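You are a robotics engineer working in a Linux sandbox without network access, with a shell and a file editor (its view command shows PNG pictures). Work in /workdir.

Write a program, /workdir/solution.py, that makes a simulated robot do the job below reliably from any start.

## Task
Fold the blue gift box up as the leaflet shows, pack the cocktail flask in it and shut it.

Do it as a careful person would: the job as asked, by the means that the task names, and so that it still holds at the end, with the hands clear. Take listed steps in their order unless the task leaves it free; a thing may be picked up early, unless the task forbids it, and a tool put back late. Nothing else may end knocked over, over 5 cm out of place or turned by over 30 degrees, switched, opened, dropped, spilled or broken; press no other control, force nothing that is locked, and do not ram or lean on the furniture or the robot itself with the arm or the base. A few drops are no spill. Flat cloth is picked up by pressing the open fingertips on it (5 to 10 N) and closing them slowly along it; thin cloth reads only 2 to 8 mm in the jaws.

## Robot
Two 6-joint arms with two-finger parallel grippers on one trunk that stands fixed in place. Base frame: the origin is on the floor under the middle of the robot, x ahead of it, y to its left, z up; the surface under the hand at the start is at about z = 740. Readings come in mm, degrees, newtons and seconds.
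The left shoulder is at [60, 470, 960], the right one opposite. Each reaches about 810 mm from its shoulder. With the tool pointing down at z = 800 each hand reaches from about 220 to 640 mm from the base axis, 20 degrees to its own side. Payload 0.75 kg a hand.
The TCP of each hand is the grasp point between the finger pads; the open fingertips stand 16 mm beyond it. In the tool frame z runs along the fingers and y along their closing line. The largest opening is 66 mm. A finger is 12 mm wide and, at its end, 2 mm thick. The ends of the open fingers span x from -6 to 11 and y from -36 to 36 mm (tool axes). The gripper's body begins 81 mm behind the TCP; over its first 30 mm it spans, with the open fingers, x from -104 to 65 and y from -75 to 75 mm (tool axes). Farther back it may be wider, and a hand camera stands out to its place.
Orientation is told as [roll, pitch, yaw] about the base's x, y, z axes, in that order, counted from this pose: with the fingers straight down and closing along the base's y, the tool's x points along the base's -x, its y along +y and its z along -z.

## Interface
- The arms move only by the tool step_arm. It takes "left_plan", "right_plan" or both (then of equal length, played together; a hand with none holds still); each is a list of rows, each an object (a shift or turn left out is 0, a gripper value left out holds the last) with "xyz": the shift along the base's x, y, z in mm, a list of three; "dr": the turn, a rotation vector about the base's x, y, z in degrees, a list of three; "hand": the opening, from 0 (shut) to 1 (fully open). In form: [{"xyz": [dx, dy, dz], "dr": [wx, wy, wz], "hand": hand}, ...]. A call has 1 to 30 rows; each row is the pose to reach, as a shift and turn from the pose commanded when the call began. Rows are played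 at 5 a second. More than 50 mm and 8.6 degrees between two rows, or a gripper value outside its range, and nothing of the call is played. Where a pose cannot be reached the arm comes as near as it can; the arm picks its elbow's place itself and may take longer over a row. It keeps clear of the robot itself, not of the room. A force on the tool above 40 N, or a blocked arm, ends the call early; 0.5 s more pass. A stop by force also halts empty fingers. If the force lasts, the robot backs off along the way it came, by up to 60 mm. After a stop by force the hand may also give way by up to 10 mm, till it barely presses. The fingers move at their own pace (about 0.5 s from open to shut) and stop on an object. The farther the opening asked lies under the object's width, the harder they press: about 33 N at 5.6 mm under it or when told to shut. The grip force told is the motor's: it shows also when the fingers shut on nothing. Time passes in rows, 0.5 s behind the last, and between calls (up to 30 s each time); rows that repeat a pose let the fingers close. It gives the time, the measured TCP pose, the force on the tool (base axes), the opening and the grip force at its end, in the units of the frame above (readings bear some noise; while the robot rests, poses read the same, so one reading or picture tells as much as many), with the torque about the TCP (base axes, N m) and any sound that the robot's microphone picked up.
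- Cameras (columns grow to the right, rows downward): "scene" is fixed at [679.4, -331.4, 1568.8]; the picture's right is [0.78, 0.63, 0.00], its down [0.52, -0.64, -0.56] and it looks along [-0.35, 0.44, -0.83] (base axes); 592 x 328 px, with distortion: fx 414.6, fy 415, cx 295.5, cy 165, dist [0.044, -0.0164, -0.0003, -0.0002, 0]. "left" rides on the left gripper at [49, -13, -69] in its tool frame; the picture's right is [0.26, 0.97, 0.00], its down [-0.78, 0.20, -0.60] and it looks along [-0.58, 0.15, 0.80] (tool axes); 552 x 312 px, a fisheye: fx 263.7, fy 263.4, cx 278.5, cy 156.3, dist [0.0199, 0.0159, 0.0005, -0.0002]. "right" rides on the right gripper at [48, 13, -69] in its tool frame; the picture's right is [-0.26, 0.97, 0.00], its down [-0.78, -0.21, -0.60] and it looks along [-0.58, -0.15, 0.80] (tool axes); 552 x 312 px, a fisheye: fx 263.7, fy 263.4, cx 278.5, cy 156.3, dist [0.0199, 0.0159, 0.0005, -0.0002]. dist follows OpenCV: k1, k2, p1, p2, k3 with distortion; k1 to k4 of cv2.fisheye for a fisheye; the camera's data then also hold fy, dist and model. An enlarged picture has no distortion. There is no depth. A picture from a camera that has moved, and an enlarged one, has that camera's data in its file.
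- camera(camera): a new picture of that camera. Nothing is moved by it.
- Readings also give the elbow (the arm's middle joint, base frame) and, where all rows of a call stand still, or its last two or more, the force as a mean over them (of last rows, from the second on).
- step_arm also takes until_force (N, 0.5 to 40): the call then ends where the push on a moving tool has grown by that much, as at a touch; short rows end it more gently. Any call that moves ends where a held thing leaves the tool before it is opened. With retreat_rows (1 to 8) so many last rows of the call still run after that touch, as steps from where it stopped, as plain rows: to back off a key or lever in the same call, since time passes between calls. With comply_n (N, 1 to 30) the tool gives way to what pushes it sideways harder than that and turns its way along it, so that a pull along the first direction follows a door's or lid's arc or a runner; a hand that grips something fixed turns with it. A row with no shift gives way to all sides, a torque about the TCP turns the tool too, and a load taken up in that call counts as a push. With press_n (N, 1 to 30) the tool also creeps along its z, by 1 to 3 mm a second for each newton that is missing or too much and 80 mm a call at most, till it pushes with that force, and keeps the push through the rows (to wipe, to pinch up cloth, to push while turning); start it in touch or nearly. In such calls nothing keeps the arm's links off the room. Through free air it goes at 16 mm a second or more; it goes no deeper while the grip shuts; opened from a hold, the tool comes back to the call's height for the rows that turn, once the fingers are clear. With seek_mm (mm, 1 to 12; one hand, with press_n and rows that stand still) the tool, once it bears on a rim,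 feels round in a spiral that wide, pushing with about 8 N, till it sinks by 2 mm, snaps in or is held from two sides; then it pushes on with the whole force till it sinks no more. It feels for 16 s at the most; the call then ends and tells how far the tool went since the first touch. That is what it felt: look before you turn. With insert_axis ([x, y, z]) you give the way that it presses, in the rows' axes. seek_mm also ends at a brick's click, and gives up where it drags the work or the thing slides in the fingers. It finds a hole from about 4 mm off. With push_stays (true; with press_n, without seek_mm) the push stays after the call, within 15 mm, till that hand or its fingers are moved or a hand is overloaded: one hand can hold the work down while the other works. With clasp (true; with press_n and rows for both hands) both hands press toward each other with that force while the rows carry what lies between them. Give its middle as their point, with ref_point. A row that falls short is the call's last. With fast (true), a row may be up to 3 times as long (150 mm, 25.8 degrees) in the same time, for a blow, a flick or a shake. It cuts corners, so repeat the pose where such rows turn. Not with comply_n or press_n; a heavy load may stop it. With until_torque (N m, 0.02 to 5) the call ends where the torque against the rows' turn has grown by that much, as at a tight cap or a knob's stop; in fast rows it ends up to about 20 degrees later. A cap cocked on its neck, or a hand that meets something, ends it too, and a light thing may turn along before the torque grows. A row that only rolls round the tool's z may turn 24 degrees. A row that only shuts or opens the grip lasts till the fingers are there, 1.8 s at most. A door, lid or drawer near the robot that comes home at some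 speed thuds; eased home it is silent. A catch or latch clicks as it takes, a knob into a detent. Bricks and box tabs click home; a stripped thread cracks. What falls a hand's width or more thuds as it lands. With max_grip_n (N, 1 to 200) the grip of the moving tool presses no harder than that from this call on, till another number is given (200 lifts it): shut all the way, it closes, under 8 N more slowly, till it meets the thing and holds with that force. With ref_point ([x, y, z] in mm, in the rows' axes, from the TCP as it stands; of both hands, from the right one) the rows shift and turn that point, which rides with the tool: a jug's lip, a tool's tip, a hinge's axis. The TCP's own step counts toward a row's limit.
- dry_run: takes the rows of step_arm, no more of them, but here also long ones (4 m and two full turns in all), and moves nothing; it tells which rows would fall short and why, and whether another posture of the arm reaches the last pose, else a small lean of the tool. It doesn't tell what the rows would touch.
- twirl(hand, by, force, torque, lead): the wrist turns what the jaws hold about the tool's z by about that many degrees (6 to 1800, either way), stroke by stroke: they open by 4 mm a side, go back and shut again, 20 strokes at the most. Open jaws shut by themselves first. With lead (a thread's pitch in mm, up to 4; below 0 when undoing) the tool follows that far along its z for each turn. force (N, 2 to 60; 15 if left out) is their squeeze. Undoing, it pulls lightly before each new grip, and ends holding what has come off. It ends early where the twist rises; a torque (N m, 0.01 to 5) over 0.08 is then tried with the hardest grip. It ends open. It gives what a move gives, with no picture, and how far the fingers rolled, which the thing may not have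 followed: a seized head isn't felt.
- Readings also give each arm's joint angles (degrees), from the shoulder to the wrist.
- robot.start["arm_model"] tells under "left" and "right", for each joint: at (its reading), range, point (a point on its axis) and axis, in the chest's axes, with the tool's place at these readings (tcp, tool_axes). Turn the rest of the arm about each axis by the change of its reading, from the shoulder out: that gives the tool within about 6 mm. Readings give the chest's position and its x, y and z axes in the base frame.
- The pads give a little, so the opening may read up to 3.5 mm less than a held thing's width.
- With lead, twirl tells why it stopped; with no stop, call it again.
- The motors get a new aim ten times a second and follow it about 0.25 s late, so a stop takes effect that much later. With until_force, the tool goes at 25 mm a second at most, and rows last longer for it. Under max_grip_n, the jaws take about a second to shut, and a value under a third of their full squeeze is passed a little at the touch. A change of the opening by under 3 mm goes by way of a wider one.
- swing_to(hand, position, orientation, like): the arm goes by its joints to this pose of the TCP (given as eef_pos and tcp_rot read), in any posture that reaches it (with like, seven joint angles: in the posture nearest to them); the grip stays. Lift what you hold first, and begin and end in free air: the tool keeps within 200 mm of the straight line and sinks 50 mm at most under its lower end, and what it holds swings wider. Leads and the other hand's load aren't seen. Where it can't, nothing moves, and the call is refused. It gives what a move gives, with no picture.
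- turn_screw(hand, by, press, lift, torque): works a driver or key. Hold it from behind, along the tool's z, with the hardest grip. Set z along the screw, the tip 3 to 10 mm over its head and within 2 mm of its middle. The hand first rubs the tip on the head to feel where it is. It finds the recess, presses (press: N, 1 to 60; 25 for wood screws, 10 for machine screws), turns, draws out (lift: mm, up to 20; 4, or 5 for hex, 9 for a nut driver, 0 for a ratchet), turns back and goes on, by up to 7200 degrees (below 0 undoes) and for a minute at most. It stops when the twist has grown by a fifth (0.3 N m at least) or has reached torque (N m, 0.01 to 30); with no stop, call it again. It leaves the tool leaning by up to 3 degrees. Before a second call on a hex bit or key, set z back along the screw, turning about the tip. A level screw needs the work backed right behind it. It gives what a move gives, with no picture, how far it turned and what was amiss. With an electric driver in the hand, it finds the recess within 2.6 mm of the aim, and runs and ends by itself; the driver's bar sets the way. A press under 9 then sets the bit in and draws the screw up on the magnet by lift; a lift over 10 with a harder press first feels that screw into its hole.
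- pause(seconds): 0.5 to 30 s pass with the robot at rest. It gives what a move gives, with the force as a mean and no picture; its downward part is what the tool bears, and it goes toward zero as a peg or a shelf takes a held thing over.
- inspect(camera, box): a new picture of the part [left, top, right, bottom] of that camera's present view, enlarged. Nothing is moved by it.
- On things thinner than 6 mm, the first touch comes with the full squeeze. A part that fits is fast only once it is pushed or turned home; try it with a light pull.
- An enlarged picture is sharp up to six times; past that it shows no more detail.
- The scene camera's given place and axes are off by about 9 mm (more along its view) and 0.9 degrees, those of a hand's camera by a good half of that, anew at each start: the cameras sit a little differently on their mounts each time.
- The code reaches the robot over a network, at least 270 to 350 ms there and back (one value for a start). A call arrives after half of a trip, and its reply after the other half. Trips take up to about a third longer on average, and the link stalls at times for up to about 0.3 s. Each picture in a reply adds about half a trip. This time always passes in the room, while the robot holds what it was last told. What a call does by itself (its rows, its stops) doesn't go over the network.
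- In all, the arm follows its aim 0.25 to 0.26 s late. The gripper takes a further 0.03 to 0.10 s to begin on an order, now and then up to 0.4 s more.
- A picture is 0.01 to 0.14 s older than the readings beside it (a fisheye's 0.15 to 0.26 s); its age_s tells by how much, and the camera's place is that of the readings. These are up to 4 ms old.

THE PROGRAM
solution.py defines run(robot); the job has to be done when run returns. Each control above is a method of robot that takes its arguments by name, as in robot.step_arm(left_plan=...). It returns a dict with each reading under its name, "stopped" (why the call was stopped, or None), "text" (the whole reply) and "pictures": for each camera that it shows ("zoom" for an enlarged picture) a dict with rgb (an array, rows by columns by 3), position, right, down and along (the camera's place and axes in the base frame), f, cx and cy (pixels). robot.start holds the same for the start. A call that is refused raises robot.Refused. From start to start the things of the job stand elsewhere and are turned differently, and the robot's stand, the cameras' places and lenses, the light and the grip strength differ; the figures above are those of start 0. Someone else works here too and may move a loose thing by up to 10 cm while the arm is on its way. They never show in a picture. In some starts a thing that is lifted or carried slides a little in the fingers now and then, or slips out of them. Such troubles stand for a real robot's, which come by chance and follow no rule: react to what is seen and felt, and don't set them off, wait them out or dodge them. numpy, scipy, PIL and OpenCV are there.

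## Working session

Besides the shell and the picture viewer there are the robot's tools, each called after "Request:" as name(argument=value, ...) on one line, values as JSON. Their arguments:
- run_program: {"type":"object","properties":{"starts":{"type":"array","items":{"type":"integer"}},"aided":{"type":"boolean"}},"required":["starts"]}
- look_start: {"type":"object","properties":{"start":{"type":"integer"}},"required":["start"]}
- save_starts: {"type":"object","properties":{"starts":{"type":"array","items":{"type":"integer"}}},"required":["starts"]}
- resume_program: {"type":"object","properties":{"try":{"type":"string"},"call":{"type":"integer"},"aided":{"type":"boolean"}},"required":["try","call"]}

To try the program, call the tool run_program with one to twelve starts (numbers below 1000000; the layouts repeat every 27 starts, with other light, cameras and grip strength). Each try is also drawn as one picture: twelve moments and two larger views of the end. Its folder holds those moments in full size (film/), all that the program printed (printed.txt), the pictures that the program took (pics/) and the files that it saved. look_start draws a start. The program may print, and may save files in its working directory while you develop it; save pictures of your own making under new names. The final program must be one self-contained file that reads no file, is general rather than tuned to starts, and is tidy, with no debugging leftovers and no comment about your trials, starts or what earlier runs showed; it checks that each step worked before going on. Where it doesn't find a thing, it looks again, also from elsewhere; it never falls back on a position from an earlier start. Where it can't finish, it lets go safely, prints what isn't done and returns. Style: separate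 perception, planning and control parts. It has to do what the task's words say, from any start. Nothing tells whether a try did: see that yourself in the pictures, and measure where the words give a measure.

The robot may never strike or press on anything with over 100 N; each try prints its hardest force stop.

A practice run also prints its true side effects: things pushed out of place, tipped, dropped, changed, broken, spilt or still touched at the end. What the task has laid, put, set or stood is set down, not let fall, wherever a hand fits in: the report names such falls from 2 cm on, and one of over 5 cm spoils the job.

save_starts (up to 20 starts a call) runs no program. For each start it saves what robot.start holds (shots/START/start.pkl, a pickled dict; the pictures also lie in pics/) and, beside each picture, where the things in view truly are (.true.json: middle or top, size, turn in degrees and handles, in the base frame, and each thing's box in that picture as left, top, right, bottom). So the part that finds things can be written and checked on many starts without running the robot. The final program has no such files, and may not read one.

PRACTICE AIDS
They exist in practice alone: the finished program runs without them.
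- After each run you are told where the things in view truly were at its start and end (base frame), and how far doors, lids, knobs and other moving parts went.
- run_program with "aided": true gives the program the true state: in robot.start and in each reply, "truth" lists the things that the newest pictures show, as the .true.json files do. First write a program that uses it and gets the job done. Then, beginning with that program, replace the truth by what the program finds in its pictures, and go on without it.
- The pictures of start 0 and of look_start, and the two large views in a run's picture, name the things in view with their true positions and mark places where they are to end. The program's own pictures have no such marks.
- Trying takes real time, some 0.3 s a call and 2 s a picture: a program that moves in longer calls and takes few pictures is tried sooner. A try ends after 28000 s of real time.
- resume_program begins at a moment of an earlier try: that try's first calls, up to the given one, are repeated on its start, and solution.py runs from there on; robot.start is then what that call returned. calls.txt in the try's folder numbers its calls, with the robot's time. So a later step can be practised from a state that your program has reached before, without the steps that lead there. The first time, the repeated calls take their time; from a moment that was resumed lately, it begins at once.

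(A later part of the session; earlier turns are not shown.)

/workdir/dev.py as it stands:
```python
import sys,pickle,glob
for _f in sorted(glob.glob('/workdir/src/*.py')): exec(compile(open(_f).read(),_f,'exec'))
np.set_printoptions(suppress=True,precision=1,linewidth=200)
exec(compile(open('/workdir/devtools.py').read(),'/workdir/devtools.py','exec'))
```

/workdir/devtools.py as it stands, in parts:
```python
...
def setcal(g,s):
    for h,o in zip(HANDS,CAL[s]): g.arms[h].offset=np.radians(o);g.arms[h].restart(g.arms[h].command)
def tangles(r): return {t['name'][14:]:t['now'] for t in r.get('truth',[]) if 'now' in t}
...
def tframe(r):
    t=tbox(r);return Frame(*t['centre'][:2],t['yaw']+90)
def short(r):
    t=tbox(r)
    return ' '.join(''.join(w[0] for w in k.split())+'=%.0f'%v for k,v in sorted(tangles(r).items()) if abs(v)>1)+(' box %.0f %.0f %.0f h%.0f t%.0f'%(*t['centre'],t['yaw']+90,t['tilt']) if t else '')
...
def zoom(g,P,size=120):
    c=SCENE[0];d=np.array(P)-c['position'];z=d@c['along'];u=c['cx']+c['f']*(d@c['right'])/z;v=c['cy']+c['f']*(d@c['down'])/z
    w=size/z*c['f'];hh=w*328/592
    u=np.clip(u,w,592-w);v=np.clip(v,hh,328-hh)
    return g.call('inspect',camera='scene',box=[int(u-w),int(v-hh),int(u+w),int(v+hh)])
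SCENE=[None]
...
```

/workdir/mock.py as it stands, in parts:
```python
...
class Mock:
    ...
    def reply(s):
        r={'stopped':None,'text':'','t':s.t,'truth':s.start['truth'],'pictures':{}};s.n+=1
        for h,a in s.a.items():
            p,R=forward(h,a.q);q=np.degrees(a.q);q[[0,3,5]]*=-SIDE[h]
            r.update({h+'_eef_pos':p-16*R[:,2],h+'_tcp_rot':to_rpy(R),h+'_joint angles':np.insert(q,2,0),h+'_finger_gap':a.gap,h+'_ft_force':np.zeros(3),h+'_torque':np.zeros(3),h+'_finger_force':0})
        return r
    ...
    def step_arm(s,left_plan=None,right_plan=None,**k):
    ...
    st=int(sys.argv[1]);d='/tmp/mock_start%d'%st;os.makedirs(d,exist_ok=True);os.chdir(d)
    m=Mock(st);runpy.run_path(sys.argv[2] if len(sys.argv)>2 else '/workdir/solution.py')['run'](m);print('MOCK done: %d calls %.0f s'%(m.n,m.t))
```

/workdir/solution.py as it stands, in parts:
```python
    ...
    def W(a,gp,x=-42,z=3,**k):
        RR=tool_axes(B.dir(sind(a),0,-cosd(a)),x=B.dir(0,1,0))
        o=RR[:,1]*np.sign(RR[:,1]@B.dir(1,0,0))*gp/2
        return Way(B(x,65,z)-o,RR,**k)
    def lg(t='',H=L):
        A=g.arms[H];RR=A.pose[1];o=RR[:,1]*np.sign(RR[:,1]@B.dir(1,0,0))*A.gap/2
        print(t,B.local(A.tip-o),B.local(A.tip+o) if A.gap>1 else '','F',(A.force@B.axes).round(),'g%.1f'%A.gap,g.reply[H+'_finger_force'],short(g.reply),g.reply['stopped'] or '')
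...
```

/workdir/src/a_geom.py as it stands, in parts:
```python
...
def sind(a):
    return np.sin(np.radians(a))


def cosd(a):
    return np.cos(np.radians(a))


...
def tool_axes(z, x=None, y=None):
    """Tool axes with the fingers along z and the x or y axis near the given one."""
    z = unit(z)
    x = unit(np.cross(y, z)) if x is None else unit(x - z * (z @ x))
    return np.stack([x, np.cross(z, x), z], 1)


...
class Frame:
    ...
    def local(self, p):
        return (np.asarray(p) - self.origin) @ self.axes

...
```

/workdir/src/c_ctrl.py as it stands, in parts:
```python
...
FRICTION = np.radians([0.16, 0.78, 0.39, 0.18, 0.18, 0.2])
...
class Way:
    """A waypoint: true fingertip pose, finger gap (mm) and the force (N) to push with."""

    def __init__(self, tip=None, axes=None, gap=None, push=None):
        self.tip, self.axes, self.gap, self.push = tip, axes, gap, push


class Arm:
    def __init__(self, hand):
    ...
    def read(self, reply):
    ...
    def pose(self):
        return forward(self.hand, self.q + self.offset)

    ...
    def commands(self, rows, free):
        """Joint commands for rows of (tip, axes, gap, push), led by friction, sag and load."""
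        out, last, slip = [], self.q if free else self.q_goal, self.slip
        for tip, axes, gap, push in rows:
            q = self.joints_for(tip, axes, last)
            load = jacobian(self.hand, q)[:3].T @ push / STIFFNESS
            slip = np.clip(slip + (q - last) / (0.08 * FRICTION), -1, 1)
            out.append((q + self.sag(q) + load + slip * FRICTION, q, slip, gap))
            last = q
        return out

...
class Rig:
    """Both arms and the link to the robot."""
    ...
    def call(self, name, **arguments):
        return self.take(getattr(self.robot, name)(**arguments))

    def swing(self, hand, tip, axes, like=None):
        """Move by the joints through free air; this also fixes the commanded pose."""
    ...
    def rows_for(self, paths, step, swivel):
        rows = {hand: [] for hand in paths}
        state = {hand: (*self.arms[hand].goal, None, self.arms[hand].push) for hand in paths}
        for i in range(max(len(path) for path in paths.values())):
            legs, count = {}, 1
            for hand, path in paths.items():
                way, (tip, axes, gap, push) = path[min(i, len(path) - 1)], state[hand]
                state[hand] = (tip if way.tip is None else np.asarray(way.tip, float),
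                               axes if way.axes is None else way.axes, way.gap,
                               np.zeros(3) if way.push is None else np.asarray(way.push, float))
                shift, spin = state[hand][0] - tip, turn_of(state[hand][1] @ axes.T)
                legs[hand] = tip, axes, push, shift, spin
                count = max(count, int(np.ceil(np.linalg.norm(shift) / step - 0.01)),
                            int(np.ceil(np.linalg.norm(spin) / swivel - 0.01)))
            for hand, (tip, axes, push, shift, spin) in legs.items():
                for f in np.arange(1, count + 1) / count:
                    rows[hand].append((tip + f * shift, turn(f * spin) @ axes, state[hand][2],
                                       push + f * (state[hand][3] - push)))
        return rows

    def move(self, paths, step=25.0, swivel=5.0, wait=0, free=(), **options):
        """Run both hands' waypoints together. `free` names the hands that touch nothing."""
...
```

Request:
run_program(starts=[25], aided=true)

```text
start 25: the program crashed; ended at 2 s after 2 calls; force stops 0; side effects: none; picture: runs/021_start25/film.png
truly, at the start (base frame, mm): blue gift box middle [365.0, 58.0, 741.0], turned -31.0 degrees; cocktail flask middle [637.0, 93.0, 752.0], turned -133.0 degrees; blue gift box inside top [367.0, 61.0, 743.0], turned -31.0 degrees; blue gift box left lid wing middle [363.0, 238.0, 741.0], turned to 0.0 degrees (shut 90.0, open 0.0); blue gift box lid middle [444.0, 188.0, 741.0], turned to -0.0 degrees (shut 90.0, open 0.0); blue gift box tuck flap middle [482.0, 249.0, 741.0], turned to -0.0 degrees (shut 90.0, open 0.0); blue gift box left back ear middle [313.0, 178.0, 741.0], turned to 0.0 degrees (shut 90.0, open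 0.0); blue gift box back wall middle [405.0, 124.0, 741.0], turned to -0.0 degrees (shut 90.0, open 0.0); blue gift box right front ear middle [417.0, -62.0, 741.0], turned to -0.0 degrees (shut 90.0, open 0.0); blue gift box front wall middle [325.0, -8.0, 741.0], turned to 0.0 degrees (shut 90.0, open 0.0); leaflet middle [544.0, 420.0, 873.0], turned -36.0 degrees; blue gift box right lid wing middle [526.0, 139.0, 741.0], turned to 0.0 degrees (shut 90.0, open 0.0); blue gift box left outer wall middle [268.0, 117.0, 741.0], turned to -0.0 degrees (shut 90.0, open 0.0); blue gift box left wall top middle [243.0, 132.0, 741.0], turned to -0.0 degrees (shut 90.0, open 0.0); blue gift box right outer wall middle [463.0, -1.0, 741.0], turned to -0.0 degrees (shut 90.0, open 0.0); blue gift box right back ear middle [496.0, 67.0, 741.0], turned to 0.0 degrees (shut 90.0, open 0.0)
truly, at the end (base frame, mm): blue gift box middle [365.0, 58.0, 741.0], turned -31.0 degrees; cocktail flask middle [637.0, 93.0, 752.0], turned -133.0 degrees; blue gift box inside top [367.0, 61.0, 743.0], turned -31.0 degrees; blue gift box left front ear middle [234.0, 49.0, 741.0], turned to -0.0 degrees (shut 90.0, open 0.0); blue gift box front wall middle [325.0, -8.0, 741.0], turned to 0.0 degrees (shut 90.0, open 0.0); blue gift box left outer wall middle [268.0, 117.0, 741.0], turned to -0.0 degrees (shut 90.0, open 0.0); blue gift box left wall top middle [243.0, 132.0, 741.0], turned to -0.0 degrees (shut 90.0, open 0.0); blue gift box left inner wall middle [219.0, 147.0, 741.0], turned to 0.0 degrees (shut 90.0, open 0.0); blue gift box left back ear middle [313.0, 178.0, 741.0], turned to 0.0 degrees (shut 90.0, open 0.0); blue gift box back wall middle [405.0, 124.0, 741.0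], turned to -0.0 degrees (shut 90.0, open 0.0); blue gift box right front ear middle [417.0, -62.0, 741.0], turned to -0.0 degrees (shut 90.0, open 0.0); blue gift box right outer wall middle [463.0, -1.0, 741.0], turned to -0.0 degrees (shut 90.0, open 0.0); blue gift box right wall top middle [487.0, -16.0, 741.0], turned to -0.0 degrees (shut 90.0, open 0.0); blue gift box right back ear middle [496.0, 67.0, 741.0], turned to 0.0 degrees (shut 90.0, open 0.0); blue gift box left lid wing middle [363.0, 238.0, 741.0], turned to 0.0 degrees (shut 90.0, open 0.0); blue gift box lid middle [444.0, 188.0, 741.0], turned to -0.0 degrees (shut 90.0, open 0.0)
truly, parts that move: blue gift box left lid wing turns from 90 (shut) to 0 (open) degrees: 0 at the start, 0 to 0 on the way, 0 at the end; blue gift box lid turns from 90 (shut) to 0 (open) degrees: -0 at the start, -0 to -0 on the way, -0 at the end; blue gift box tuck flap turns from 90 (shut) to 0 (open) degrees: -0 at the start, -0 to -0 on the way, -0 at the end; blue gift box left back ear turns from 90 (shut) to 0 (open) degrees: 0 at the start, 0 to 0 on the way, 0 at the end; blue gift box back wall turns from 90 (shut) to 0 (open) degrees: -0 at the start, -0 to -0 on the way, -0 at the end; blue gift box right front ear turns from 90 (shut) to 0 (open) degrees: -0 at the start, -0 to -0 on the way, -0 at the end; blue gift box front wall turns from 90 (shut) to 0 (open) degrees: 0 at the start, 0 to 0 on the way, 0 at the end; blue gift box right lid wing turns from 90 (shut) to 0 (open) degrees: 0 at the start, 0 to 0 on the way, 0 at the end
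Traceback (most recent call last):
  File "solution.py", line 12, in run
    w=W(3,66,z=90);g.swing(L,w.tip,w.axes);g.swing(R,B(-150,-110,60),RR)
                                           ~~~~~~~^^^^^^^^^^^^^^^^^^^^^^
  File "/workdir/src/c_ctrl.py", line 123, in swing
    self.call("swing_to", hand=hand, position=(command[0] - TIP * command[1][:, 2]).tolist(),
    ~~~~~~~~~^^^^^^^^^^^^^^^^^^^^^^^^^^^^^^^^^^^^^^^^^^^^^^^^^^^^^^^^^^^^^^^^^^^^^^^^^^^^^^^^
  File "/workdir/src/c_ctrl.py", line 114, in call
    return self.take(getattr(self.robot, name)(**arguments))
                     ~~~~~~~~~~~~~~~~~~~~~~~~~^^^^^^^^^^^^^
Refused: it found no way there; nothing moved
```

```bash
cd /workdir
python3 - <<'EOF'
s=open('/workdir/solution.py').read()
s=s.replace("w=W(3,66,z=90);g.swing(L,w.tip,w.axes);g.swing(R,B(-150,-110,60),RR)","""for h in HANDS: g.swing(h,*g.arms[h].pose)
    g.move({L:W(3,66,z=90),R:Way(B(-125,-100,60),RR)},step=40,swivel=8,free=HANDS);lg();lg('r',R)""")
open('/workdir/solution.py','w').write(s)
EOF
python3 mock.py 25 | tail -1
```

```text
MOCK done: 32 calls 71 s
```

Request:
run_program(starts=[25], aided=true)

```text
start 25: the program ran to its end; ended at 72 s after 32 calls; force stops 0; side effects: w box is still touched; picture: runs/022_start25/film.png
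truly, at the start (base frame, mm): blue gift box middle [365.0, 58.0, 741.0], turned -31.0 degrees; cocktail flask middle [637.0, 93.0, 752.0], turned -133.0 degrees; blue gift box inside top [367.0, 61.0, 743.0], turned -31.0 degrees; blue gift box left lid wing middle [363.0, 238.0, 741.0], turned to 0.0 degrees (shut 90.0, open 0.0); blue gift box lid middle [444.0, 188.0, 741.0], turned to -0.0 degrees (shut 90.0, open 0.0); blue gift box tuck flap middle [482.0, 249.0, 741.0], turned to -0.0 degrees (shut 90.0, open 0.0); blue gift box left back ear middle [313.0, 178.0, 741.0], turned to 0.0 degrees (shut 90.0, open 0.0); blue gift box back wall middle [405.0, 124.0, 741.0], turned to -0.0 degrees (shut 90.0, open 0.0); blue gift box right front ear middle [417.0, -62.0, 741.0], turned to -0.0 degrees (shut 90.0, open 0.0); blue gift box front wall middle [325.0, -8.0, 741.0], turned to 0.0 degrees (shut 90.0, open 0.0); leaflet middle [544.0, 420.0, 873.0], turned -36.0 degrees; blue gift box right lid wing middle [526.0, 139.0, 741.0], turned to 0.0 degrees (shut 90.0, open 0.0); blue gift box left outer wall middle [268.0, 117.0, 741.0], turned to -0.0 degrees (shut 90.0, open 0.0); blue gift box left wall top middle [243.0, 132.0, 741.0], turned to -0.0 degrees (shut 90.0, open 0.0); blue gift box right outer wall middle [463.0, -1.0, 741.0], turned to -0.0 degrees (shut 90.0, open 0.0); blue gift box right back ear middle [496.0, 67.0, 741.0], turned to 0.0 degrees (shut 90.0, open 0.0)
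truly, at the end (base frame, mm): blue gift box middle [375.0, 87.0, 741.0], turned -33.0 degrees; cocktail flask middle [637.0, 93.0, 752.0], turned -133.0 degrees; blue gift box inside top [377.0, 90.0, 743.0], turned -33.0 degrees; blue gift box right front ear middle [423.0, -35.0, 742.0], turned to 0.0 degrees (shut 90.0, open 0.0); blue gift box left outer wall middle [280.0, 149.0, 742.0], turned to 0.1 degrees (shut 90.0, open 0.0); blue gift box back wall middle [418.0, 151.0, 741.0], turned to 0.0 degrees (shut 90.0, open 0.0); blue gift box left back ear middle [327.0, 209.0, 742.0], turned to 0.1 degrees (shut 90.0, open 0.0); blue gift box front wall middle [333.0, 23.0, 742.0], turned to 0.0 degrees (shut 90.0, open 0.0); blue gift box left wall top middle [256.0, 165.0, 742.0], turned to -0.0 degrees (shut 90.0, open 0.0); blue gift box right outer wall middle [470.0, 24.0, 742.0], turned to 0.1 degrees (shut 90.0, open 0.0); blue gift box left front ear middle [244.0, 83.0, 742.0], turned to 0.2 degrees (shut 90.0, open 0.0); blue gift box right wall top middle [494.0, 8.0, 742.0], turned to -0.0 degrees (shut 90.0, open 0.0); blue gift box left inner wall middle [232.0, 181.0, 742.0], turned to -0.0 degrees (shut 90.0, open 0.0); blue gift box right inner wall middle [518.0, -7.0, 742.0], turned to -0.0 degrees (shut 90.0, open 0.0); blue gift box left lid wing middle [380.0, 267.0, 742.0], turned to 0.1 degrees (shut 90.0, open 0.0); blue gift box lid middle [459.0, 214.0, 742.0], turned to -0.0 degrees (shut 90.0, open 0.0)
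truly, parts that move: blue gift box left lid wing turns from 90 (shut) to 0 (open) degrees: 0 at the start, 0 to 0.1 on the way, 0.1 at the end; blue gift box lid turns from 90 (shut) to 0 (open) degrees: -0 at the start, -0 to -0 on the way, -0 at the end; blue gift box tuck flap turns from 90 (shut) to 0 (open) degrees: -0 at the start, -0 to -0 on the way, -0 at the end; blue gift box left back ear turns from 90 (shut) to 0 (open) degrees: 0 at the start, 0 to 0.1 on the way, 0.1 at the end; blue gift box back wall turns from 90 (shut) to 0 (open) degrees: -0 at the start, -0.1 to 0.1 on the way, 0 at the end; blue gift box right front ear turns from 90 (shut) to 0 (open) degrees: -0 at the start, -0 to 0.3 on the way, 0 at the end; blue gift box front wall turns from 90 (shut) to 0 (open) degrees: 0 at the start, 0 to 3.5 on the way, 0 at the end; blue gift box right lid wing turns from 90 (shut) to 0 (open) degrees: 0 at the start, 0 to 0 on the way, 0 at the end
 [-109.3   66.6   87.3] [-43.4  66.4  90.5] F [6. 8. 1.] g66.0 0.1  box 365 58 741 h59 t0 
r [-153.2  -99.6   41.2] [-99.  -99.1  78.8] F [ 1. -0.  3.] g66.0 0.2  box 365 58 741 h59 t0 
 [-106.9   64.4    0.7] [-42.   64.4   3.9] F [-3. -4. 27.] g65.0 0.0  box 365 58 741 h59 t0 
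 [-102.8   65.8    0.9] [-49.9  65.7   3.2] F [-10. -10.  10.] g52.9 6.6  box 364 57 742 h59 t0 
 [-79.8  68.    8.3] [-44.2  68.    3.2] F [-1. -1. 15.] g36.0 0.0 fw=4 box 365 67 742 h61 t0 
r [-90.  -81.3   1.1]  F [-6. -0.  4.] g0.0 16.6 fw=4 box 365 67 742 h61 t0 
 [-105.7   68.8    0.8] [-41.4  68.    4.6] F [ 5.  6. 29.] g64.4 0.0 fw=1 box 366 74 742 h60 t0 
 [-96.1  68.5   0.9] [-55.3  68.    3.1] F [-6. -5. 12.] g40.8 8.6  box 365 73 742 h61 t0 
 [-62.5  68.9   4.8] [-53.8  68.9   3.6] F [-0.  0.  9.] g8.8 0.3  box 366 76 742 h61 t0 
r [-88.2 -80.5   3.6]  F [-5.  1.  5.] g0.0 16.9  box 366 76 742 h61 t0 
 [-107.4   66.2    0.6] [-42.6  66.    4.1] F [ 3.  5. 26.] g64.9 0.1  box 373 84 742 h57 t0 
 [-90.3  66.5   0.9] [-53.1  66.2   2.9] F [-4. -2. 13.] g37.3 0.3  box 373 84 742 h57 t0 
 [-54.3  66.6   3.6]  F [-1. -0.  4.] g0.0 17.0  box 371 84 742 h58 t0 
r [-87.7 -81.4   3.7]  F [-6.  1.  5.] g0.0 17.1  box 371 84 742 h58 t0 
 [30.6 45.8  5.2]  F [ 3.  6. 21.] g0.0 17.8  box 375 87 741 h57 t0 
r [-86.9 -79.7   3.7]  F [-6.  1.  3.] g0.0 16.3  box 375 87 741 h57 t0 
 [-83.2 -80.4  13.2]  F [-2.  2. -2.] g0.0 17.3  box 375 87 741 h57 t0 
 [-91.6 -79.8   3.8]  F [-0. -1.  4.] g0.0 16.7  box 375 87 741 h57 t0 
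 [-72.4 -80.   21. ]  F [ 1.  1. -6.] g0.0 16.8  box 375 87 741 h57 t0 
 [-92.  -80.3   3.6]  F [ 1. -1.  3.] g0.0 16.4  box 375 87 741 h57 t0 
 [-62.3 -80.4  29.8]  F [-9.  1.  2.] g0.0 17.0  box 375 87 741 h57 t0 
 [-91.4 -79.9   3.7]  F [ 5. -1. -0.] g0.0 17.4  box 375 87 741 h57 t0 
 [-54.7 -80.3  33.5]  F [-8.  1.  3.] g0.0 16.8  box 375 87 741 h57 t0 
 [-91.8 -79.6   3.3]  F [ 8. -1. -7.] g0.0 16.7  box 375 87 741 h57 t0 
 [-43.1 -79.8  34.6]  F [-8. -0.  3.] g0.0 16.5  box 375 87 741 h57 t0 
 [-92.5 -79.6   3.5]  F [ 8. -1. -6.] g0.0 16.9  box 375 87 741 h57 t0 
 [-32.  -80.2  29.1]  F [-8.  1.  3.] g0.0 16.7  box 375 87 741 h57 t0 
 [-91.9 -80.2   3.4]  F [ 8. -2. -6.] g0.0 16.7  box 375 87 741 h57 t0 
 [-25.3 -80.3  20.5]  F [-10.   1.   3.] g0.0 16.3  box 375 87 741 h57 t0 
 [-91.5 -79.8   3.6]  F [ 7. -1. -7.] g0.0 16.2  box 375 87 741 h57 t0 
 [-92.7 -80.5   4.8]  F [ 6. -0. -4.] g0.0 17.3  box 375 87 741 h57 t0
```

```bash
cd /workdir && python3 - <<'EOF'
p='/workdir/src/c_ctrl.py';s=open(p).read()
s=s.replace('''    """A waypoint: true fingertip pose, finger gap (mm) and the force (N) to push with."""

    def __init__(self, tip=None, axes=None, gap=None, push=None):
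        self.tip, self.axes, self.gap, self.push = tip, axes, gap, push
''','''    """A waypoint: true fingertip pose, finger gap (mm) and the force (N) to push with.

    At a waypoint with `rest` the command no longer leads the joints' friction."""

    def __init__(self, tip=None, axes=None, gap=None, push=None, rest=False, rows=1):
        self.tip, self.axes, self.gap, self.push, self.rest, self.rows = tip, axes, gap, push, rest, rows
''')
s=s.replace('''        for tip, axes, gap, push in rows:
''','''        for tip, axes, gap, push, lead in rows:
''')
s=s.replace('''            slip = np.clip(slip + (q - last) / (0.08 * FRICTION), -1, 1)
''','''            slip = lead * np.clip(slip + (q - last) / (0.08 * FRICTION), -1, 1)
''')
s=s.replace('''                legs[hand] = tip, axes, push, shift, spin
                count = max(count, int''','''                legs[hand] = tip, axes, push, shift, spin, not way.rest
                count = max(count, way.rows if i < len(path) else 1, int''')
s=s.replace('''            for hand, (tip, axes, push, shift, spin) in legs.items():''','''            for hand, (tip, axes, push, shift, spin, lead) in legs.items():''')
s=s.replace('''push + f * (state[hand][3] - push)))''','''push + f * (state[hand][3] - push), lead))''')
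open(p,'w').write(s)
EOF
cat > solution.py <<'EOF'
exec(open('/workdir/dev.py').read())
def run(robot):
    g=Rig(robot);setcal(g,25);B=tframe(robot.start);SCENE[0]=robot.start['pictures']['scene'];L,R='left','right'
    def W(a,x,z,s,gp=66,**k):
        RR=tool_axes(B.dir(sind(a),0,-cosd(a)),x=B.dir(0,1,0))
        o=RR[:,1]*np.sign(RR[:,1]@B.dir(1,0,0))*gp/2
        return Way(B(x,50,z)-s*o,RR,**k)
    def tips(H=L):
        A=g.arms[H];RR=A.pose[1];o=RR[:,1]*np.sign(RR[:,1]@B.dir(1,0,0))*A.gap/2
        return B.local(A.tip-o),B.local(A.tip+o)
    def lg(t='',H=L):
        A=g.arms[H];a,b=tips(H)
        print(t,a,b if A.gap>1 else '','F',(A.force@B.axes).round(),'g%.1f'%A.gap,g.reply[H+'_finger_force'],short(g.reply),g.reply['stopped'] or '')
    RR=tool_axes(B.dir(sind(35),0,-cosd(35)),x=B.dir(0,1,0))
    for h in HANDS: g.swing(h,*g.arms[h].pose)
    g.move({L:W(8,-108,60,-1),R:Way(B(-135,-110,60),RR,gap=0)},step=40,swivel=8,free=HANDS)
    for N,P in((5,20),(7,22),(4,18)):
        P=[0,0,-P]
        B=tframe(g.reply)
        g.move({L:[W(8,-108,20,-1,gap=66),W(8,-108,6,-1)],R:[Way(B(-115,-90,25)),Way(B(-112,-90,10))]},free=HANDS)
        g.move({L:[W(8,-107,.7,-1),W(8,-99,.7,-1)],R:Way(B(-110,-90,4))},step=3);lg('edge')
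        x=tips()[0][0]
        g.move({L:[W(3,x,.3,-1),W(2.6,x,0,-1,rest=True),W(2.6,x,0,-1,push=P,rest=True,rows=3)]},swivel=2);lg('press')
        g.move({L:W(2.6,x,0,-1,push=P,gap=53,rest=True,rows=3)},max_grip_n=N);lg('shut')
        x=tips()[1][0];gp=g.arms[L].gap
        g.move({L:[W(-1,x,3,1,gp,push=P,rows=4),W(-9,x,3,1,gp,push=P)]},swivel=3);lg('tilt')
        if tangles(g.reply).get('front wall',0)>6: break
    else: return
    B=tframe(g.reply)
    g.move({R:[Way(B(-108,-90,3)),Way(B(-88,-90,3))]},step=9);lg();lg('r',R)
    g.move({L:[W(-9,x,8,1,gap=66),W(0,x,60,1),Way(B(30,50,60),tool_axes(B.dir(-.4,-.3,-1),x=B.dir(0,1,0)),gap=0),Way(B(30,50,10)),Way(B(30,50,2)),Way(B(30,50,2),push=[0,0,-15],rest=True,rows=2)]},swivel=8,max_grip_n=200);lg();lg('r',R)
    B=tframe(g.reply)
    for x,z in((-82,15),(-72,22),(-62,30),(-54,34),(-42,34),(-32,28),(-25,20)):
        g.move({R:Way(B(x,-70,z))},step=8);lg('',R)
        g.move({R:Way(B(-92,-70,3))},step=15);lg('',R)
    g.call('pause',seconds=10);lg('',R)
    zoom(g,B(-50,0,20),170)
EOF
python3 mock.py 25 | tail -1
```

```text
MOCK done: 18 calls 36 s
```

Request:
run_program(starts=[25], aided=true)

```text
start 25: the program ran to its end; ended at 64 s after 26 calls; force stops 0; side effects: w box is still touched; picture: runs/023_start25/film.png
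truly, at the start (base frame, mm): blue gift box middle [365.0, 58.0, 741.0], turned -31.0 degrees; cocktail flask middle [637.0, 93.0, 752.0], turned -133.0 degrees; blue gift box inside top [367.0, 61.0, 743.0], turned -31.0 degrees; blue gift box left lid wing middle [363.0, 238.0, 741.0], turned to 0.0 degrees (shut 90.0, open 0.0); blue gift box lid middle [444.0, 188.0, 741.0], turned to -0.0 degrees (shut 90.0, open 0.0); blue gift box tuck flap middle [482.0, 249.0, 741.0], turned to -0.0 degrees (shut 90.0, open 0.0); blue gift box left back ear middle [313.0, 178.0, 741.0], turned to 0.0 degrees (shut 90.0, open 0.0); blue gift box back wall middle [405.0, 124.0, 741.0], turned to -0.0 degrees (shut 90.0, open 0.0); blue gift box right front ear middle [417.0, -62.0, 741.0], turned to -0.0 degrees (shut 90.0, open 0.0); blue gift box front wall middle [325.0, -8.0, 741.0], turned to 0.0 degrees (shut 90.0, open 0.0); leaflet middle [544.0, 420.0, 873.0], turned -36.0 degrees; blue gift box right lid wing middle [526.0, 139.0, 741.0], turned to 0.0 degrees (shut 90.0, open 0.0); blue gift box left outer wall middle [268.0, 117.0, 741.0], turned to -0.0 degrees (shut 90.0, open 0.0); blue gift box left wall top middle [243.0, 132.0, 741.0], turned to -0.0 degrees (shut 90.0, open 0.0); blue gift box right outer wall middle [463.0, -1.0, 741.0], turned to -0.0 degrees (shut 90.0, open 0.0); blue gift box right back ear middle [496.0, 67.0, 741.0], turned to 0.0 degrees (shut 90.0, open 0.0)
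truly, at the end (base frame, mm): blue gift box middle [366.0, 67.0, 741.0], turned -27.0 degrees; cocktail flask middle [637.0, 93.0, 752.0], turned -133.0 degrees; blue gift box inside top [368.0, 70.0, 743.0], turned -27.0 degrees; blue gift box right front ear middle [426.0, -50.0, 742.0], turned to 0.0 degrees (shut 90.0, open 0.0); blue gift box back wall middle [401.0, 135.0, 741.0], turned to 0.0 degrees (shut 90.0, open 0.0); blue gift box left outer wall middle [265.0, 119.0, 742.0], turned to 0.1 degrees (shut 90.0, open 0.0); blue gift box front wall middle [331.0, -2.0, 742.0], turned to 0.0 degrees (shut 90.0, open 0.0); blue gift box left back ear middle [305.0, 183.0, 742.0], turned to 0.0 degrees (shut 90.0, open 0.0); blue gift box left wall top middle [239.0, 132.0, 742.0], turned to -0.0 degrees (shut 90.0, open 0.0); blue gift box right outer wall middle [467.0, 14.0, 742.0], turned to 0.3 degrees (shut 90.0, open 0.0); blue gift box left front ear middle [236.0, 48.0, 742.0], turned to 0.0 degrees (shut 90.0, open 0.0); blue gift box left inner wall middle [214.0, 145.0, 742.0], turned to -0.0 degrees (shut 90.0, open 0.0); blue gift box right wall top middle [493.0, 1.0, 742.0], turned to -0.0 degrees (shut 90.0, open 0.0); blue gift box lid middle [436.0, 202.0, 742.0], turned to -0.0 degrees (shut 90.0, open 0.0); blue gift box left lid wing middle [352.0, 247.0, 742.0], turned to 0.0 degrees (shut 90.0, open 0.0); blue gift box right inner wall middle [518.0, -12.0, 742.0], turned to -0.0 degrees (shut 90.0, open 0.0)
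truly, parts that move: blue gift box left lid wing turns from 90 (shut) to 0 (open) degrees: 0 at the start, 0 to 0 on the way, 0 at the end; blue gift box lid turns from 90 (shut) to 0 (open) degrees: -0 at the start, -0 to -0 on the way, -0 at the end; blue gift box tuck flap turns from 90 (shut) to 0 (open) degrees: -0 at the start, -0 to -0 on the way, -0 at the end; blue gift box left back ear turns from 90 (shut) to 0 (open) degrees: 0 at the start, 0 to 0 on the way, 0 at the end; blue gift box back wall turns from 90 (shut) to 0 (open) degrees: -0 at the start, -0 to -0 on the way, 0 at the end; blue gift box right front ear turns from 90 (shut) to 0 (open) degrees: -0 at the start, -0 to -0 on the way, 0 at the end; blue gift box front wall turns from 90 (shut) to 0 (open) degrees: 0 at the start, 0 to 11.9 on the way, 0 at the end; blue gift box right lid wing turns from 90 (shut) to 0 (open) degrees: 0 at the start, 0 to 0 on the way, 0 at the end
edge [-103.5   50.5    1.2] [-38.2  50.4  10.5] F [-10. -11.  -3.] g66.0 0.0  box 365 58 741 h59 t0 
press [-104.4   49.5    0.7] [-38.7  49.4   3.6] F [-5. -7. 20.] g65.8 0.1  box 365 58 741 h59 t0 
shut [-103.9   49.6    0.6] [-44.1  50.2   3. ] F [-1. -2. 16.] g59.8 3.5  box 364 57 741 h59 t0 
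tilt [-101.7   51.7   11.5] [-43.5  51.    3.3] F [-7. -9. 13.] g58.8 5.7 fw=12 box 363 57 741 h59 t0 
 [-91.7  50.   10.4] [-39.8  49.9   3.2] F [-3. -4. 15.] g52.4 0.2 fw=6 box 364 62 741 h61 t0 
r [-90.4 -92.8   0.8]  F [-9.  0.  6.] g0.0 16.5 fw=6 box 364 62 741 h61 t0 
 [28.8 48.   5.1]  F [-2. -1. 16.] g0.0 18.3 fw=1 box 365 66 741 h62 t0 
r [-87.7 -89.9   2. ]  F [-4.  0.  3.] g0.0 16.6 fw=1 box 365 66 741 h62 t0 
 [-82.7 -69.5  12.4]  F [-1.  1. -2.] g0.0 16.9  box 366 66 741 h63 t0 
 [-90.7 -68.6   3.5]  F [ 0. -1.  3.] g0.0 16.6  box 366 66 741 h63 t0 
 [-72.3 -69.8  20.8]  F [ 1.  1. -6.] g0.0 17.1  box 366 66 741 h63 t0 
 [-89.7 -69.9   3.5]  F [ 0. -0.  3.] g0.0 16.6  box 366 66 741 h63 t0 
 [-62.  -69.9  28.4]  F [-0.  0. -5.] g0.0 17.3  box 366 66 741 h63 t0 
 [-91.4 -70.3   3.7]  F [ 1. -1.  2.] g0.0 16.8  box 366 66 741 h63 t0 
 [-53.4 -70.   33.8]  F [-8.  2.  4.] g0.0 16.8  box 366 67 741 h63 t0 
 [-90.1 -70.    3.3]  F [ 6. -2. -1.] g0.0 16.5  box 366 67 741 h63 t0 
 [-42.1 -69.5  34.4]  F [-9.  1.  3.] g0.0 17.0  box 366 67 741 h63 t0 
 [-91.4 -68.9   3.6]  F [ 7. -0. -7.] g0.0 17.3  box 366 67 741 h63 t0 
 [-31.4 -70.5  27.8]  F [-6.  0.  3.] g0.0 16.7  box 366 67 741 h63 t0 
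 [-90.5 -69.    3.5]  F [ 7. -1. -7.] g0.0 16.8  box 366 67 741 h63 t0 
 [-25.7 -69.9  20. ]  F [-8.  1.  3.] g0.0 16.4  box 366 67 741 h63 t0 
 [-90.9 -68.9   3.5]  F [ 7. -1. -7.] g0.0 16.7  box 366 67 741 h63 t0 
 [-92.1 -71.    4.9]  F [ 5. -1. -4.] g0.0 16.5  box 366 67 741 h63 t0
```

```bash
cd /workdir
cat > solution.py <<'EOF'
exec(open('/workdir/dev.py').read())
def run(robot):
    g=Rig(robot);setcal(g,25);B=tframe(robot.start);SCENE[0]=robot.start['pictures']['scene'];L,R='left','right'
    def W(a,x,z,s,gp=66,y=55,xs=1,**k):
        RR=tool_axes(B.dir(sind(a),0,-cosd(a)),x=B.dir(0,xs,0))
        o=RR[:,1]*np.sign(RR[:,1]@B.dir(1,0,0))*gp/2
        return Way(B(x,y,z)-s*o,RR,**k)
    def V(x,z,a=52,gp=50,**k): return W(a,x,z,-1,gp,-70,-1,**k)
    def tips(H=L):
        A=g.arms[H];RR=A.pose[1];o=RR[:,1]*np.sign(RR[:,1]@B.dir(1,0,0))*A.gap/2
        return B.local(A.tip-o),B.local(A.tip+o)
    def lg(t='',H=L):
        A=g.arms[H];a,b=tips(H)
        print(t,a,b if H==L else '','F',(A.force@B.axes).round(),'g%.1f'%A.gap,g.reply[H+'_finger_force'],short(g.reply),g.reply['stopped'] or '')
    for h in HANDS: g.swing(h,*g.arms[h].pose)
    g.move({L:W(8,-108,60,-1),R:V(-125,60,gap=50)},step=40,swivel=8,free=HANDS)
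    for N,P in((6,22),(7,22),(4,18)):
        P=[0,0,-P]
        B=tframe(g.reply)
        g.move({L:[W(8,-108,20,-1,gap=66),W(8,-108,6,-1)],R:[V(-115,25),V(-112,10)]},free=HANDS)
        g.move({L:[W(8,-107,.7,-1),W(8,-99,.7,-1)],R:V(-108,4)},step=3);lg('edge')
        x=tips()[0][0]
        g.move({L:[W(3,x,.3,-1),W(2.6,x,0,-1,rest=True),W(2.6,x,0,-1,push=P,rest=True,rows=3)]},swivel=2);lg('press')
        g.move({L:W(2.6,x,0,-1,push=P,gap=53,rest=True,rows=3)},max_grip_n=N);lg('shut')
        x=tips()[1][0];gp=g.arms[L].gap
        g.move({L:[W(-1,x,3,1,gp,push=P,rows=4),W(-9,x,3,1,gp,push=P),W(-9,x,3,1,gp,push=P)],R:[V(-108,4),V(-107,4),V(-92,4)]},swivel=3,step=8);lg('tilt');lg('r',R)
        if tangles(g.reply).get('front wall',0)>6: break
    else: return
    B=tframe(g.reply)
    g.move({L:W(-9,x,3,1,gp,push=P),R:[V(-88,6),V(-84,14)]},step=5);lg();lg('r',R)
    g.move({L:[W(0,x+5,3,1,gap=66),W(0,x+5,60,1),Way(B(30,30,60),tool_axes(B.dir(-.4,-.4,-1),x=B.dir(0,1,0)),gap=0),Way(B(30,0,10)),Way(B(30,0,2)),Way(B(30,0,2),push=[0,0,-15],rest=True,rows=2)]},swivel=8,max_grip_n=200);lg();lg('r',R)
    B=tframe(g.reply)
    for x,z in((-72,22),(-62,30),(-54,34),(-42,34),(-32,28),(-25,20)):
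        g.move({R:V(x,z)},step=8);lg('',R)
        g.move({R:V(-88,4)},step=15);lg('',R)
    g.call('pause',seconds=10);lg('',R)
    zoom(g,B(-50,0,20),170)
EOF
python3 mock.py 25 | tail -1
```

```text
Traceback (most recent call last):
  File "/workdir/mock.py", line 43, in <module>
    m=Mock(st);runpy.run_path(sys.argv[2] if len(sys.argv)>2 else '/workdir/solution.py')['run'](m);print('MOCK done: %d calls %.0f s'%(m.n,m.t))
               ~~~~~~~~~~~~~~~~~~~~~~~~~~~~~~~~~~~~~~~~~~~~~~~~~~~~~~~~~~~~~~~~~~~~~~~~~~~~~~~~~^^^
  File "/workdir/solution.py", line 16, in run
    g.move({L:W(8,-108,60,-1),R:V(-125,60,gap=50)},step=40,swivel=8,free=HANDS)
    ~~~~~~^^^^^^^^^^^^^^^^^^^^^^^^^^^^^^^^^^^^^^^^^^^^^^^^^^^^^^^^^^^^^^^^^^^^^
  File "/workdir/src/c_ctrl.py", line 158, in move
    commands = arm.commands(part, hand in free)
  File "/workdir/src/c_ctrl.py", line 77, in commands
    q = self.joints_for(tip, axes, last)
  File "/workdir/src/c_ctrl.py", line 70, in joints_for
    raise Trouble("the %s arm cannot reach %s" % (self.hand, np.round(tip)))
<run_path>.Trouble: the right arm cannot reach [365. -76. 839.]
```

```bash
cd /workdir && python3 - <<'EOF'
s=open('/workdir/solution.py').read()
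s=s.replace("for h in HANDS: g.swing(h,*g.arms[h].pose)","g.swing(L,*g.arms[L].pose);w=V(-112,90);g.swing(R,w.tip,w.axes);print(np.degrees(g.arms[R].q))")
s=s.replace("if tangles(g.reply).get('front wall',0)>6: break","if tangles(g.reply).get('front wall',0)>6 or 'Mock' in str(robot): break")
open('/workdir/solution.py','w').write(s)
EOF
python3 mock.py 25 | sed -n '1p;$p'
```

```text
[ 50.3  20.5 120.4 -33.7 -14.7 -69.9]
MOCK done: 24 calls 55 s
```

Request:
run_program(starts=[25], aided=true)

```text
start 25: the program ran to its end; ended at 78 s after 29 calls; force stops 0; side effects: w box is still touched; picture: runs/024_start25/film.png
truly, at the start (base frame, mm): blue gift box middle [365.0, 58.0, 741.0], turned -31.0 degrees; cocktail flask middle [637.0, 93.0, 752.0], turned -133.0 degrees; blue gift box inside top [367.0, 61.0, 743.0], turned -31.0 degrees; blue gift box left lid wing middle [363.0, 238.0, 741.0], turned to 0.0 degrees (shut 90.0, open 0.0); blue gift box lid middle [444.0, 188.0, 741.0], turned to -0.0 degrees (shut 90.0, open 0.0); blue gift box tuck flap middle [482.0, 249.0, 741.0], turned to -0.0 degrees (shut 90.0, open 0.0); blue gift box left back ear middle [313.0, 178.0, 741.0], turned to 0.0 degrees (shut 90.0, open 0.0); blue gift box back wall middle [405.0, 124.0, 741.0], turned to -0.0 degrees (shut 90.0, open 0.0); blue gift box right front ear middle [417.0, -62.0, 741.0], turned to -0.0 degrees (shut 90.0, open 0.0); blue gift box front wall middle [325.0, -8.0, 741.0], turned to 0.0 degrees (shut 90.0, open 0.0); leaflet middle [544.0, 420.0, 873.0], turned -36.0 degrees; blue gift box right lid wing middle [526.0, 139.0, 741.0], turned to 0.0 degrees (shut 90.0, open 0.0); blue gift box left outer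 wall middle [268.0, 117.0, 741.0], turned to -0.0 degrees (shut 90.0, open 0.0); blue gift box left wall top middle [243.0, 132.0, 741.0], turned to -0.0 degrees (shut 90.0, open 0.0); blue gift box right outer wall middle [463.0, -1.0, 741.0], turned to -0.0 degrees (shut 90.0, open 0.0); blue gift box right back ear middle [496.0, 67.0, 741.0], turned to 0.0 degrees (shut 90.0, open 0.0)
truly, at the end (base frame, mm): blue gift box middle [364.0, 75.0, 741.0], turned -28.0 degrees; cocktail flask middle [637.0, 93.0, 752.0], turned -133.0 degrees; blue gift box inside top [366.0, 79.0, 743.0], turned -28.0 degrees; blue gift box right front ear middle [422.0, -42.0, 742.0], turned to 0.0 degrees (shut 90.0, open 0.0); blue gift box back wall middle [400.0, 143.0, 741.0], turned to 0.0 degrees (shut 90.0, open 0.0); blue gift box front wall middle [327.0, 8.0, 741.0], turned to 0.0 degrees (shut 90.0, open 0.0); blue gift box right outer wall middle [464.0, 21.0, 742.0], turned to 0.1 degrees (shut 90.0, open 0.0); blue gift box right back ear middle [494.0, 91.0, 742.0], turned to 0.0 degrees (shut 90.0, open 0.0); blue gift box right wall top middle [489.0, 7.0, 742.0], turned to -0.0 degrees (shut 90.0, open 0.0); blue gift box left outer wall middle [263.0, 129.0, 742.0], turned to 0.6 degrees (shut 90.0, open 0.0); blue gift box left back ear middle [305.0, 193.0, 742.0], turned to 1.3 degrees (shut 90.0, open 0.0); blue gift box lid middle [436.0, 209.0, 742.0], turned to 0.5 degrees (shut 90.0, open 0.0); blue gift box right inner wall middle [514.0, -6.0, 742.0], turned to -0.0 degrees (shut 90.0, open 0.0); blue gift box left front ear middle [233.0, 59.0, 742.0], turned to 1.3 degrees (shut 90.0, open 0.0); blue gift box left wall top middle [238.0, 143.0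, 742.0], turned to 0.4 degrees (shut 90.0, open 0.0); blue gift box right lid wing middle [520.0, 165.0, 742.0], turned to 0.0 degrees (shut 90.0, open 0.0)
truly, parts that move: blue gift box left lid wing turns from 90 (shut) to 0 (open) degrees: 0 at the start, 0 to 0 on the way, 0 at the end; blue gift box lid turns from 90 (shut) to 0 (open) degrees: -0 at the start, -0.1 to 0.6 on the way, 0.5 at the end; blue gift box tuck flap turns from 90 (shut) to 0 (open) degrees: -0 at the start, -0 to -0 on the way, -0 at the end; blue gift box left back ear turns from 90 (shut) to 0 (open) degrees: 0 at the start, 0 to 1.3 on the way, 1.3 at the end; blue gift box back wall turns from 90 (shut) to 0 (open) degrees: -0 at the start, -0 to 0.2 on the way, 0 at the end; blue gift box right front ear turns from 90 (shut) to 0 (open) degrees: -0 at the start, -0 to -0 on the way, 0 at the end; blue gift box front wall turns from 90 (shut) to 0 (open) degrees: 0 at the start, 0 to 11.3 on the way, 0 at the end; blue gift box right lid wing turns from 90 (shut) to 0 (open) degrees: 0 at the start, 0 to 0 on the way, 0 at the end
[ 50.3  20.6 120.3 -34.1 -14.7 -69.5]
edge [-103.7   55.6    1.3] [-38.3  55.5  10.2] F [-10. -10.  -2.] g66.0 0.0  box 365 58 741 h59 t0 
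press [-103.5   56.     0.7] [-38.3  55.3   3.5] F [-2. -4. 25.] g65.2 0.1  box 365 58 741 h59 t0 
shut [-103.2   55.8    0.5] [-43.5  55.6   2.8] F [-3. -2. 22.] g59.8 4.9  box 364 57 741 h59 t0 
tilt [-94.4  57.8  10.6] [-42.4  56.9   3.2] F [-4. -7. 18.] g52.6 0.1  box 364 60 741 h60 t0 
r [-90.8 -70.7   4.7]  F [-7.  1.  4.] g49.9 0.2  box 364 60 741 h60 t0 
edge [-101.7   54.3    1.3] [-36.8  53.9  10.5] F [ -8. -11.  -5.] g65.6 0.2  box 363 63 741 h59 t0 
press [-102.4   52.6    0.7] [-37.   52.5   3.5] F [-4. -6. 20.] g65.4 0.1  box 363 63 741 h59 t0 
shut [-101.3   53.     0.7] [-42.8  53.8   3. ] F [-4. -5. 17.] g58.6 6.7  box 361 62 741 h59 t0 
tilt [-99.1  55.1  11.1] [-42.   54.5   3.1] F [-7. -9. 14.] g57.6 5.9 fw=11 box 361 63 741 h59 t0 
r [-92.4 -70.6   4. ]  F [-7.  1.  3.] g50.2 0.0 fw=11 box 361 63 741 h59 t0 
 [-98.   54.8  11.4] [-41.6  53.7   3.6] F [-5. -9. 14.] g57.0 6.2 fw=10 box 360 67 742 h58 t1 
r [-89.8 -72.4   5. ]  F [ -1.  -1. -13.] g50.8 1.2 fw=10 box 360 67 742 h58 t1 
 [30.2 -2.7  5.8] [30.2 -2.7  5.8] F [-1. -0. 14.] g0.0 17.5 lbe=1 lfe=1 box 364 75 741 h62 t0 
r [-83.9 -70.5  13.8]  F [ 1. -1. -6.] g50.0 0.1 lbe=1 lfe=1 box 364 75 741 h62 t0 
 [-71.8 -71.6  22.1]  F [-6.  2.  4.] g50.0 0.1 lbe=1 lfe=1 box 364 75 741 h62 t0 
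 [-87.6 -71.    4.6]  F [1. 1. 4.] g49.8 0.1 lbe=1 lfe=1 box 364 75 741 h62 t0 
 [-62.2 -71.2  29.6]  F [-0. -1. -6.] g50.0 0.0 lbe=1 lfe=1 box 364 75 741 h62 t0 
 [-87.  -71.2   4.5]  F [ 2. -0.  3.] g49.8 0.0 lbe=1 lfe=1 box 364 75 741 h62 t0 
 [-54.2 -71.7  33.3]  F [-0. -0. -6.] g50.0 0.0 lbe=1 lfe=1 box 364 75 741 h62 t0 
 [-87.7 -70.8   4.7]  F [2. 0. 4.] g49.9 0.0 lbe=1 lfe=1 box 364 75 741 h62 t0 
 [-41.6 -70.6  35.1]  F [-8.  1.  3.] g50.0 0.1 lbe=1 lfe=1 box 364 75 741 h62 t0 
 [-85.9 -70.9   4.7]  F [ 5. -2. -1.] g49.4 0.0 lbe=1 lfe=1 box 364 75 741 h62 t0 
 [-31.1 -71.1  28.5]  F [-7.  1.  4.] g50.0 0.0 lbe=1 lfe=1 box 364 75 741 h62 t0 
 [-87.1 -70.    4.5]  F [ 8. -0. -6.] g49.9 0.1 lbe=1 lfe=1 box 364 75 741 h62 t0 
 [-24.  -71.7  21.1]  F [-7.  0.  4.] g50.0 0.0 lbe=1 lfe=1 box 364 75 741 h62 t0 
 [-86.7 -70.6   4.5]  F [ 8. -1. -6.] g49.9 0.1 lbe=1 lfe=1 box 364 75 741 h62 t0 
 [-87.5 -71.    5.9]  F [ 5. -1. -5.] g50.0 0.0 lbe=1 lfe=1 box 364 75 741 h62 t0
```

```bash
cd /workdir
python3 - <<'EOF'
s=open('/workdir/solution.py').read()
a=s.index("        g.move({L:[W(3,x,.3,-1)");b=s.index("    B=tframe(g.reply)\n    for x,z in")
s=s[:a]+'''        g.move({L:[W(2,x,.6,-1),W(1.6,x,.6,-1,rest=True),W(1.6,x,.6,-1,push=P,rest=True,rows=3)]},swivel=2);lg('press')
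        g.move({L:W(1.6,x,.6,-1,push=P,gap=53,rest=True,rows=5)},max_grip_n=N);lg('shut')
        x=tips()[1][0];gp=g.arms[L].gap
        g.move({L:[W(-1,x,3,1,gp,push=P,rows=5),W(-11,x,3,1,gp,push=P),W(-11,x,3,1,gp,push=P)],R:[V(-108,4),V(-107,4),V(-91,3.5)]},swivel=3,step=8);lg('tilt');lg('r',R)
        if tangles(g.reply).get('front wall',0)>6 or 'Mock' in str(robot): break
    else: return
    g.move({L:W(-11,x,3,1,64,push=P,gap=64,rest=True,rows=2)},max_grip_n=200);lg('open')
    B=tframe(g.reply)
    for x,z in((-86,10),(-80,18),(-72,24),(-62,30),(-54,34)):
        g.move({R:V(x,z)},step=8);lg('',R)
        if x>-85:g.move({R:V(-93,3.5)},step=15);lg('',R)
    g.move({L:[W(-11,-40,10,1,66,gap=66),W(0,-40,70,1),Way(B(30,30,70),tool_axes(B.dir(-.4,-.4,-1),x=B.dir(0,1,0)),gap=0),Way(B(30,0,10)),Way(B(30,0,2)),Way(B(30,0,2),push=[0,0,-15],rest=True,rows=2)]},swivel=8);lg()
'''+s[b:].replace("((-72,22),(-62,30),(-54,34),(-42,34),(-32,28),(-25,20))","((-42,34),(-32,28),(-25,20))").replace("V(-88,4)","V(-88,10)")
s=s.replace("a=52","a=56").replace("(6,22),(7,22),(4,18)","(6,22),(7,22),(5,22),(6,22)")
open('/workdir/solution.py','w').write(s)
EOF
python3 mock.py 25 | sed -n '1p;$p'
```

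```text
[ 50.   21.1 122.8 -26.4 -21.3 -77.5]
 [-93.  -70.    3.6]  F [0. 0. 0.] g50.0 0  box 365 58 741 h59 t0 Traceback (most recent call last):
  File "/workdir/mock.py", line 43, in <module>
    m=Mock(st);runpy.run_path(sys.argv[2] if len(sys.argv)>2 else '/workdir/solution.py')['run'](m);print('MOCK done: %d calls %.0f s'%(m.n,m.t))
               ~~~~~~~~~~~~~~~~~~~~~~~~~~~~~~~~~~~~~~~~~~~~~~~~~~~~~~~~~~~~~~~~~~~~~~~~~~~~~~~~~^^^
  File "/workdir/solution.py", line 34, in run
    g.move({L:[W(-11,-40,10,1,66,gap=66),W(0,-40,70,1),Way(B(30,30,70),tool_axes(B.dir(-.4,-.4,-1),x=B.dir(0,1,0)),gap=0),Way(B(30,0,10)),Way(B(30,0,2)),Way(B(30,0,2),push=[0,0,-15],rest=True,rows=2)]},swivel=8);lg()
    ~~~~~~^^^^^^^^^^^^^^^^^^^^^^^^^^^^^^^^^^^^^^^^^^^^^^^^^^^^^^^^^^^^^^^^^^^^^^^^^^^^^^^^^^^^^^^^^^^^^^^^^^^^^^^^^^^^^^^^^^^^^^^^^^^^^^^^^^^^^^^^^^^^^^^^^^^^^^^^^^^^^^^^^^^^^^^^^^^^^^^^^^^^^^^^^^^^^^^^^^^^^^^^^
  File "/workdir/src/c_ctrl.py", line 161, in move
    reply = self.call("step_arm", **plans, **options)
  File "/workdir/src/c_ctrl.py", line 116, in call
    return self.take(getattr(self.robot, name)(**arguments))
                     ~~~~~~~~~~~~~~~~~~~~~~~~~^^^^^^^^^^^^^
  File "/workdir/mock.py", line 28, in step_arm
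    if np.linalg.norm(d-last[h][0])>50*m or np.linalg.norm(turn_of(T@last[h][1].T))>8.6*m: raise s.Refused('row too long %s %d'%(h,i))
                                                                                           ^^^^^^^^^^^^^^^^^^^^^^^^^^^^^^^^^^^^^^^^^^^
Mock.Refused: row too long left 0
```

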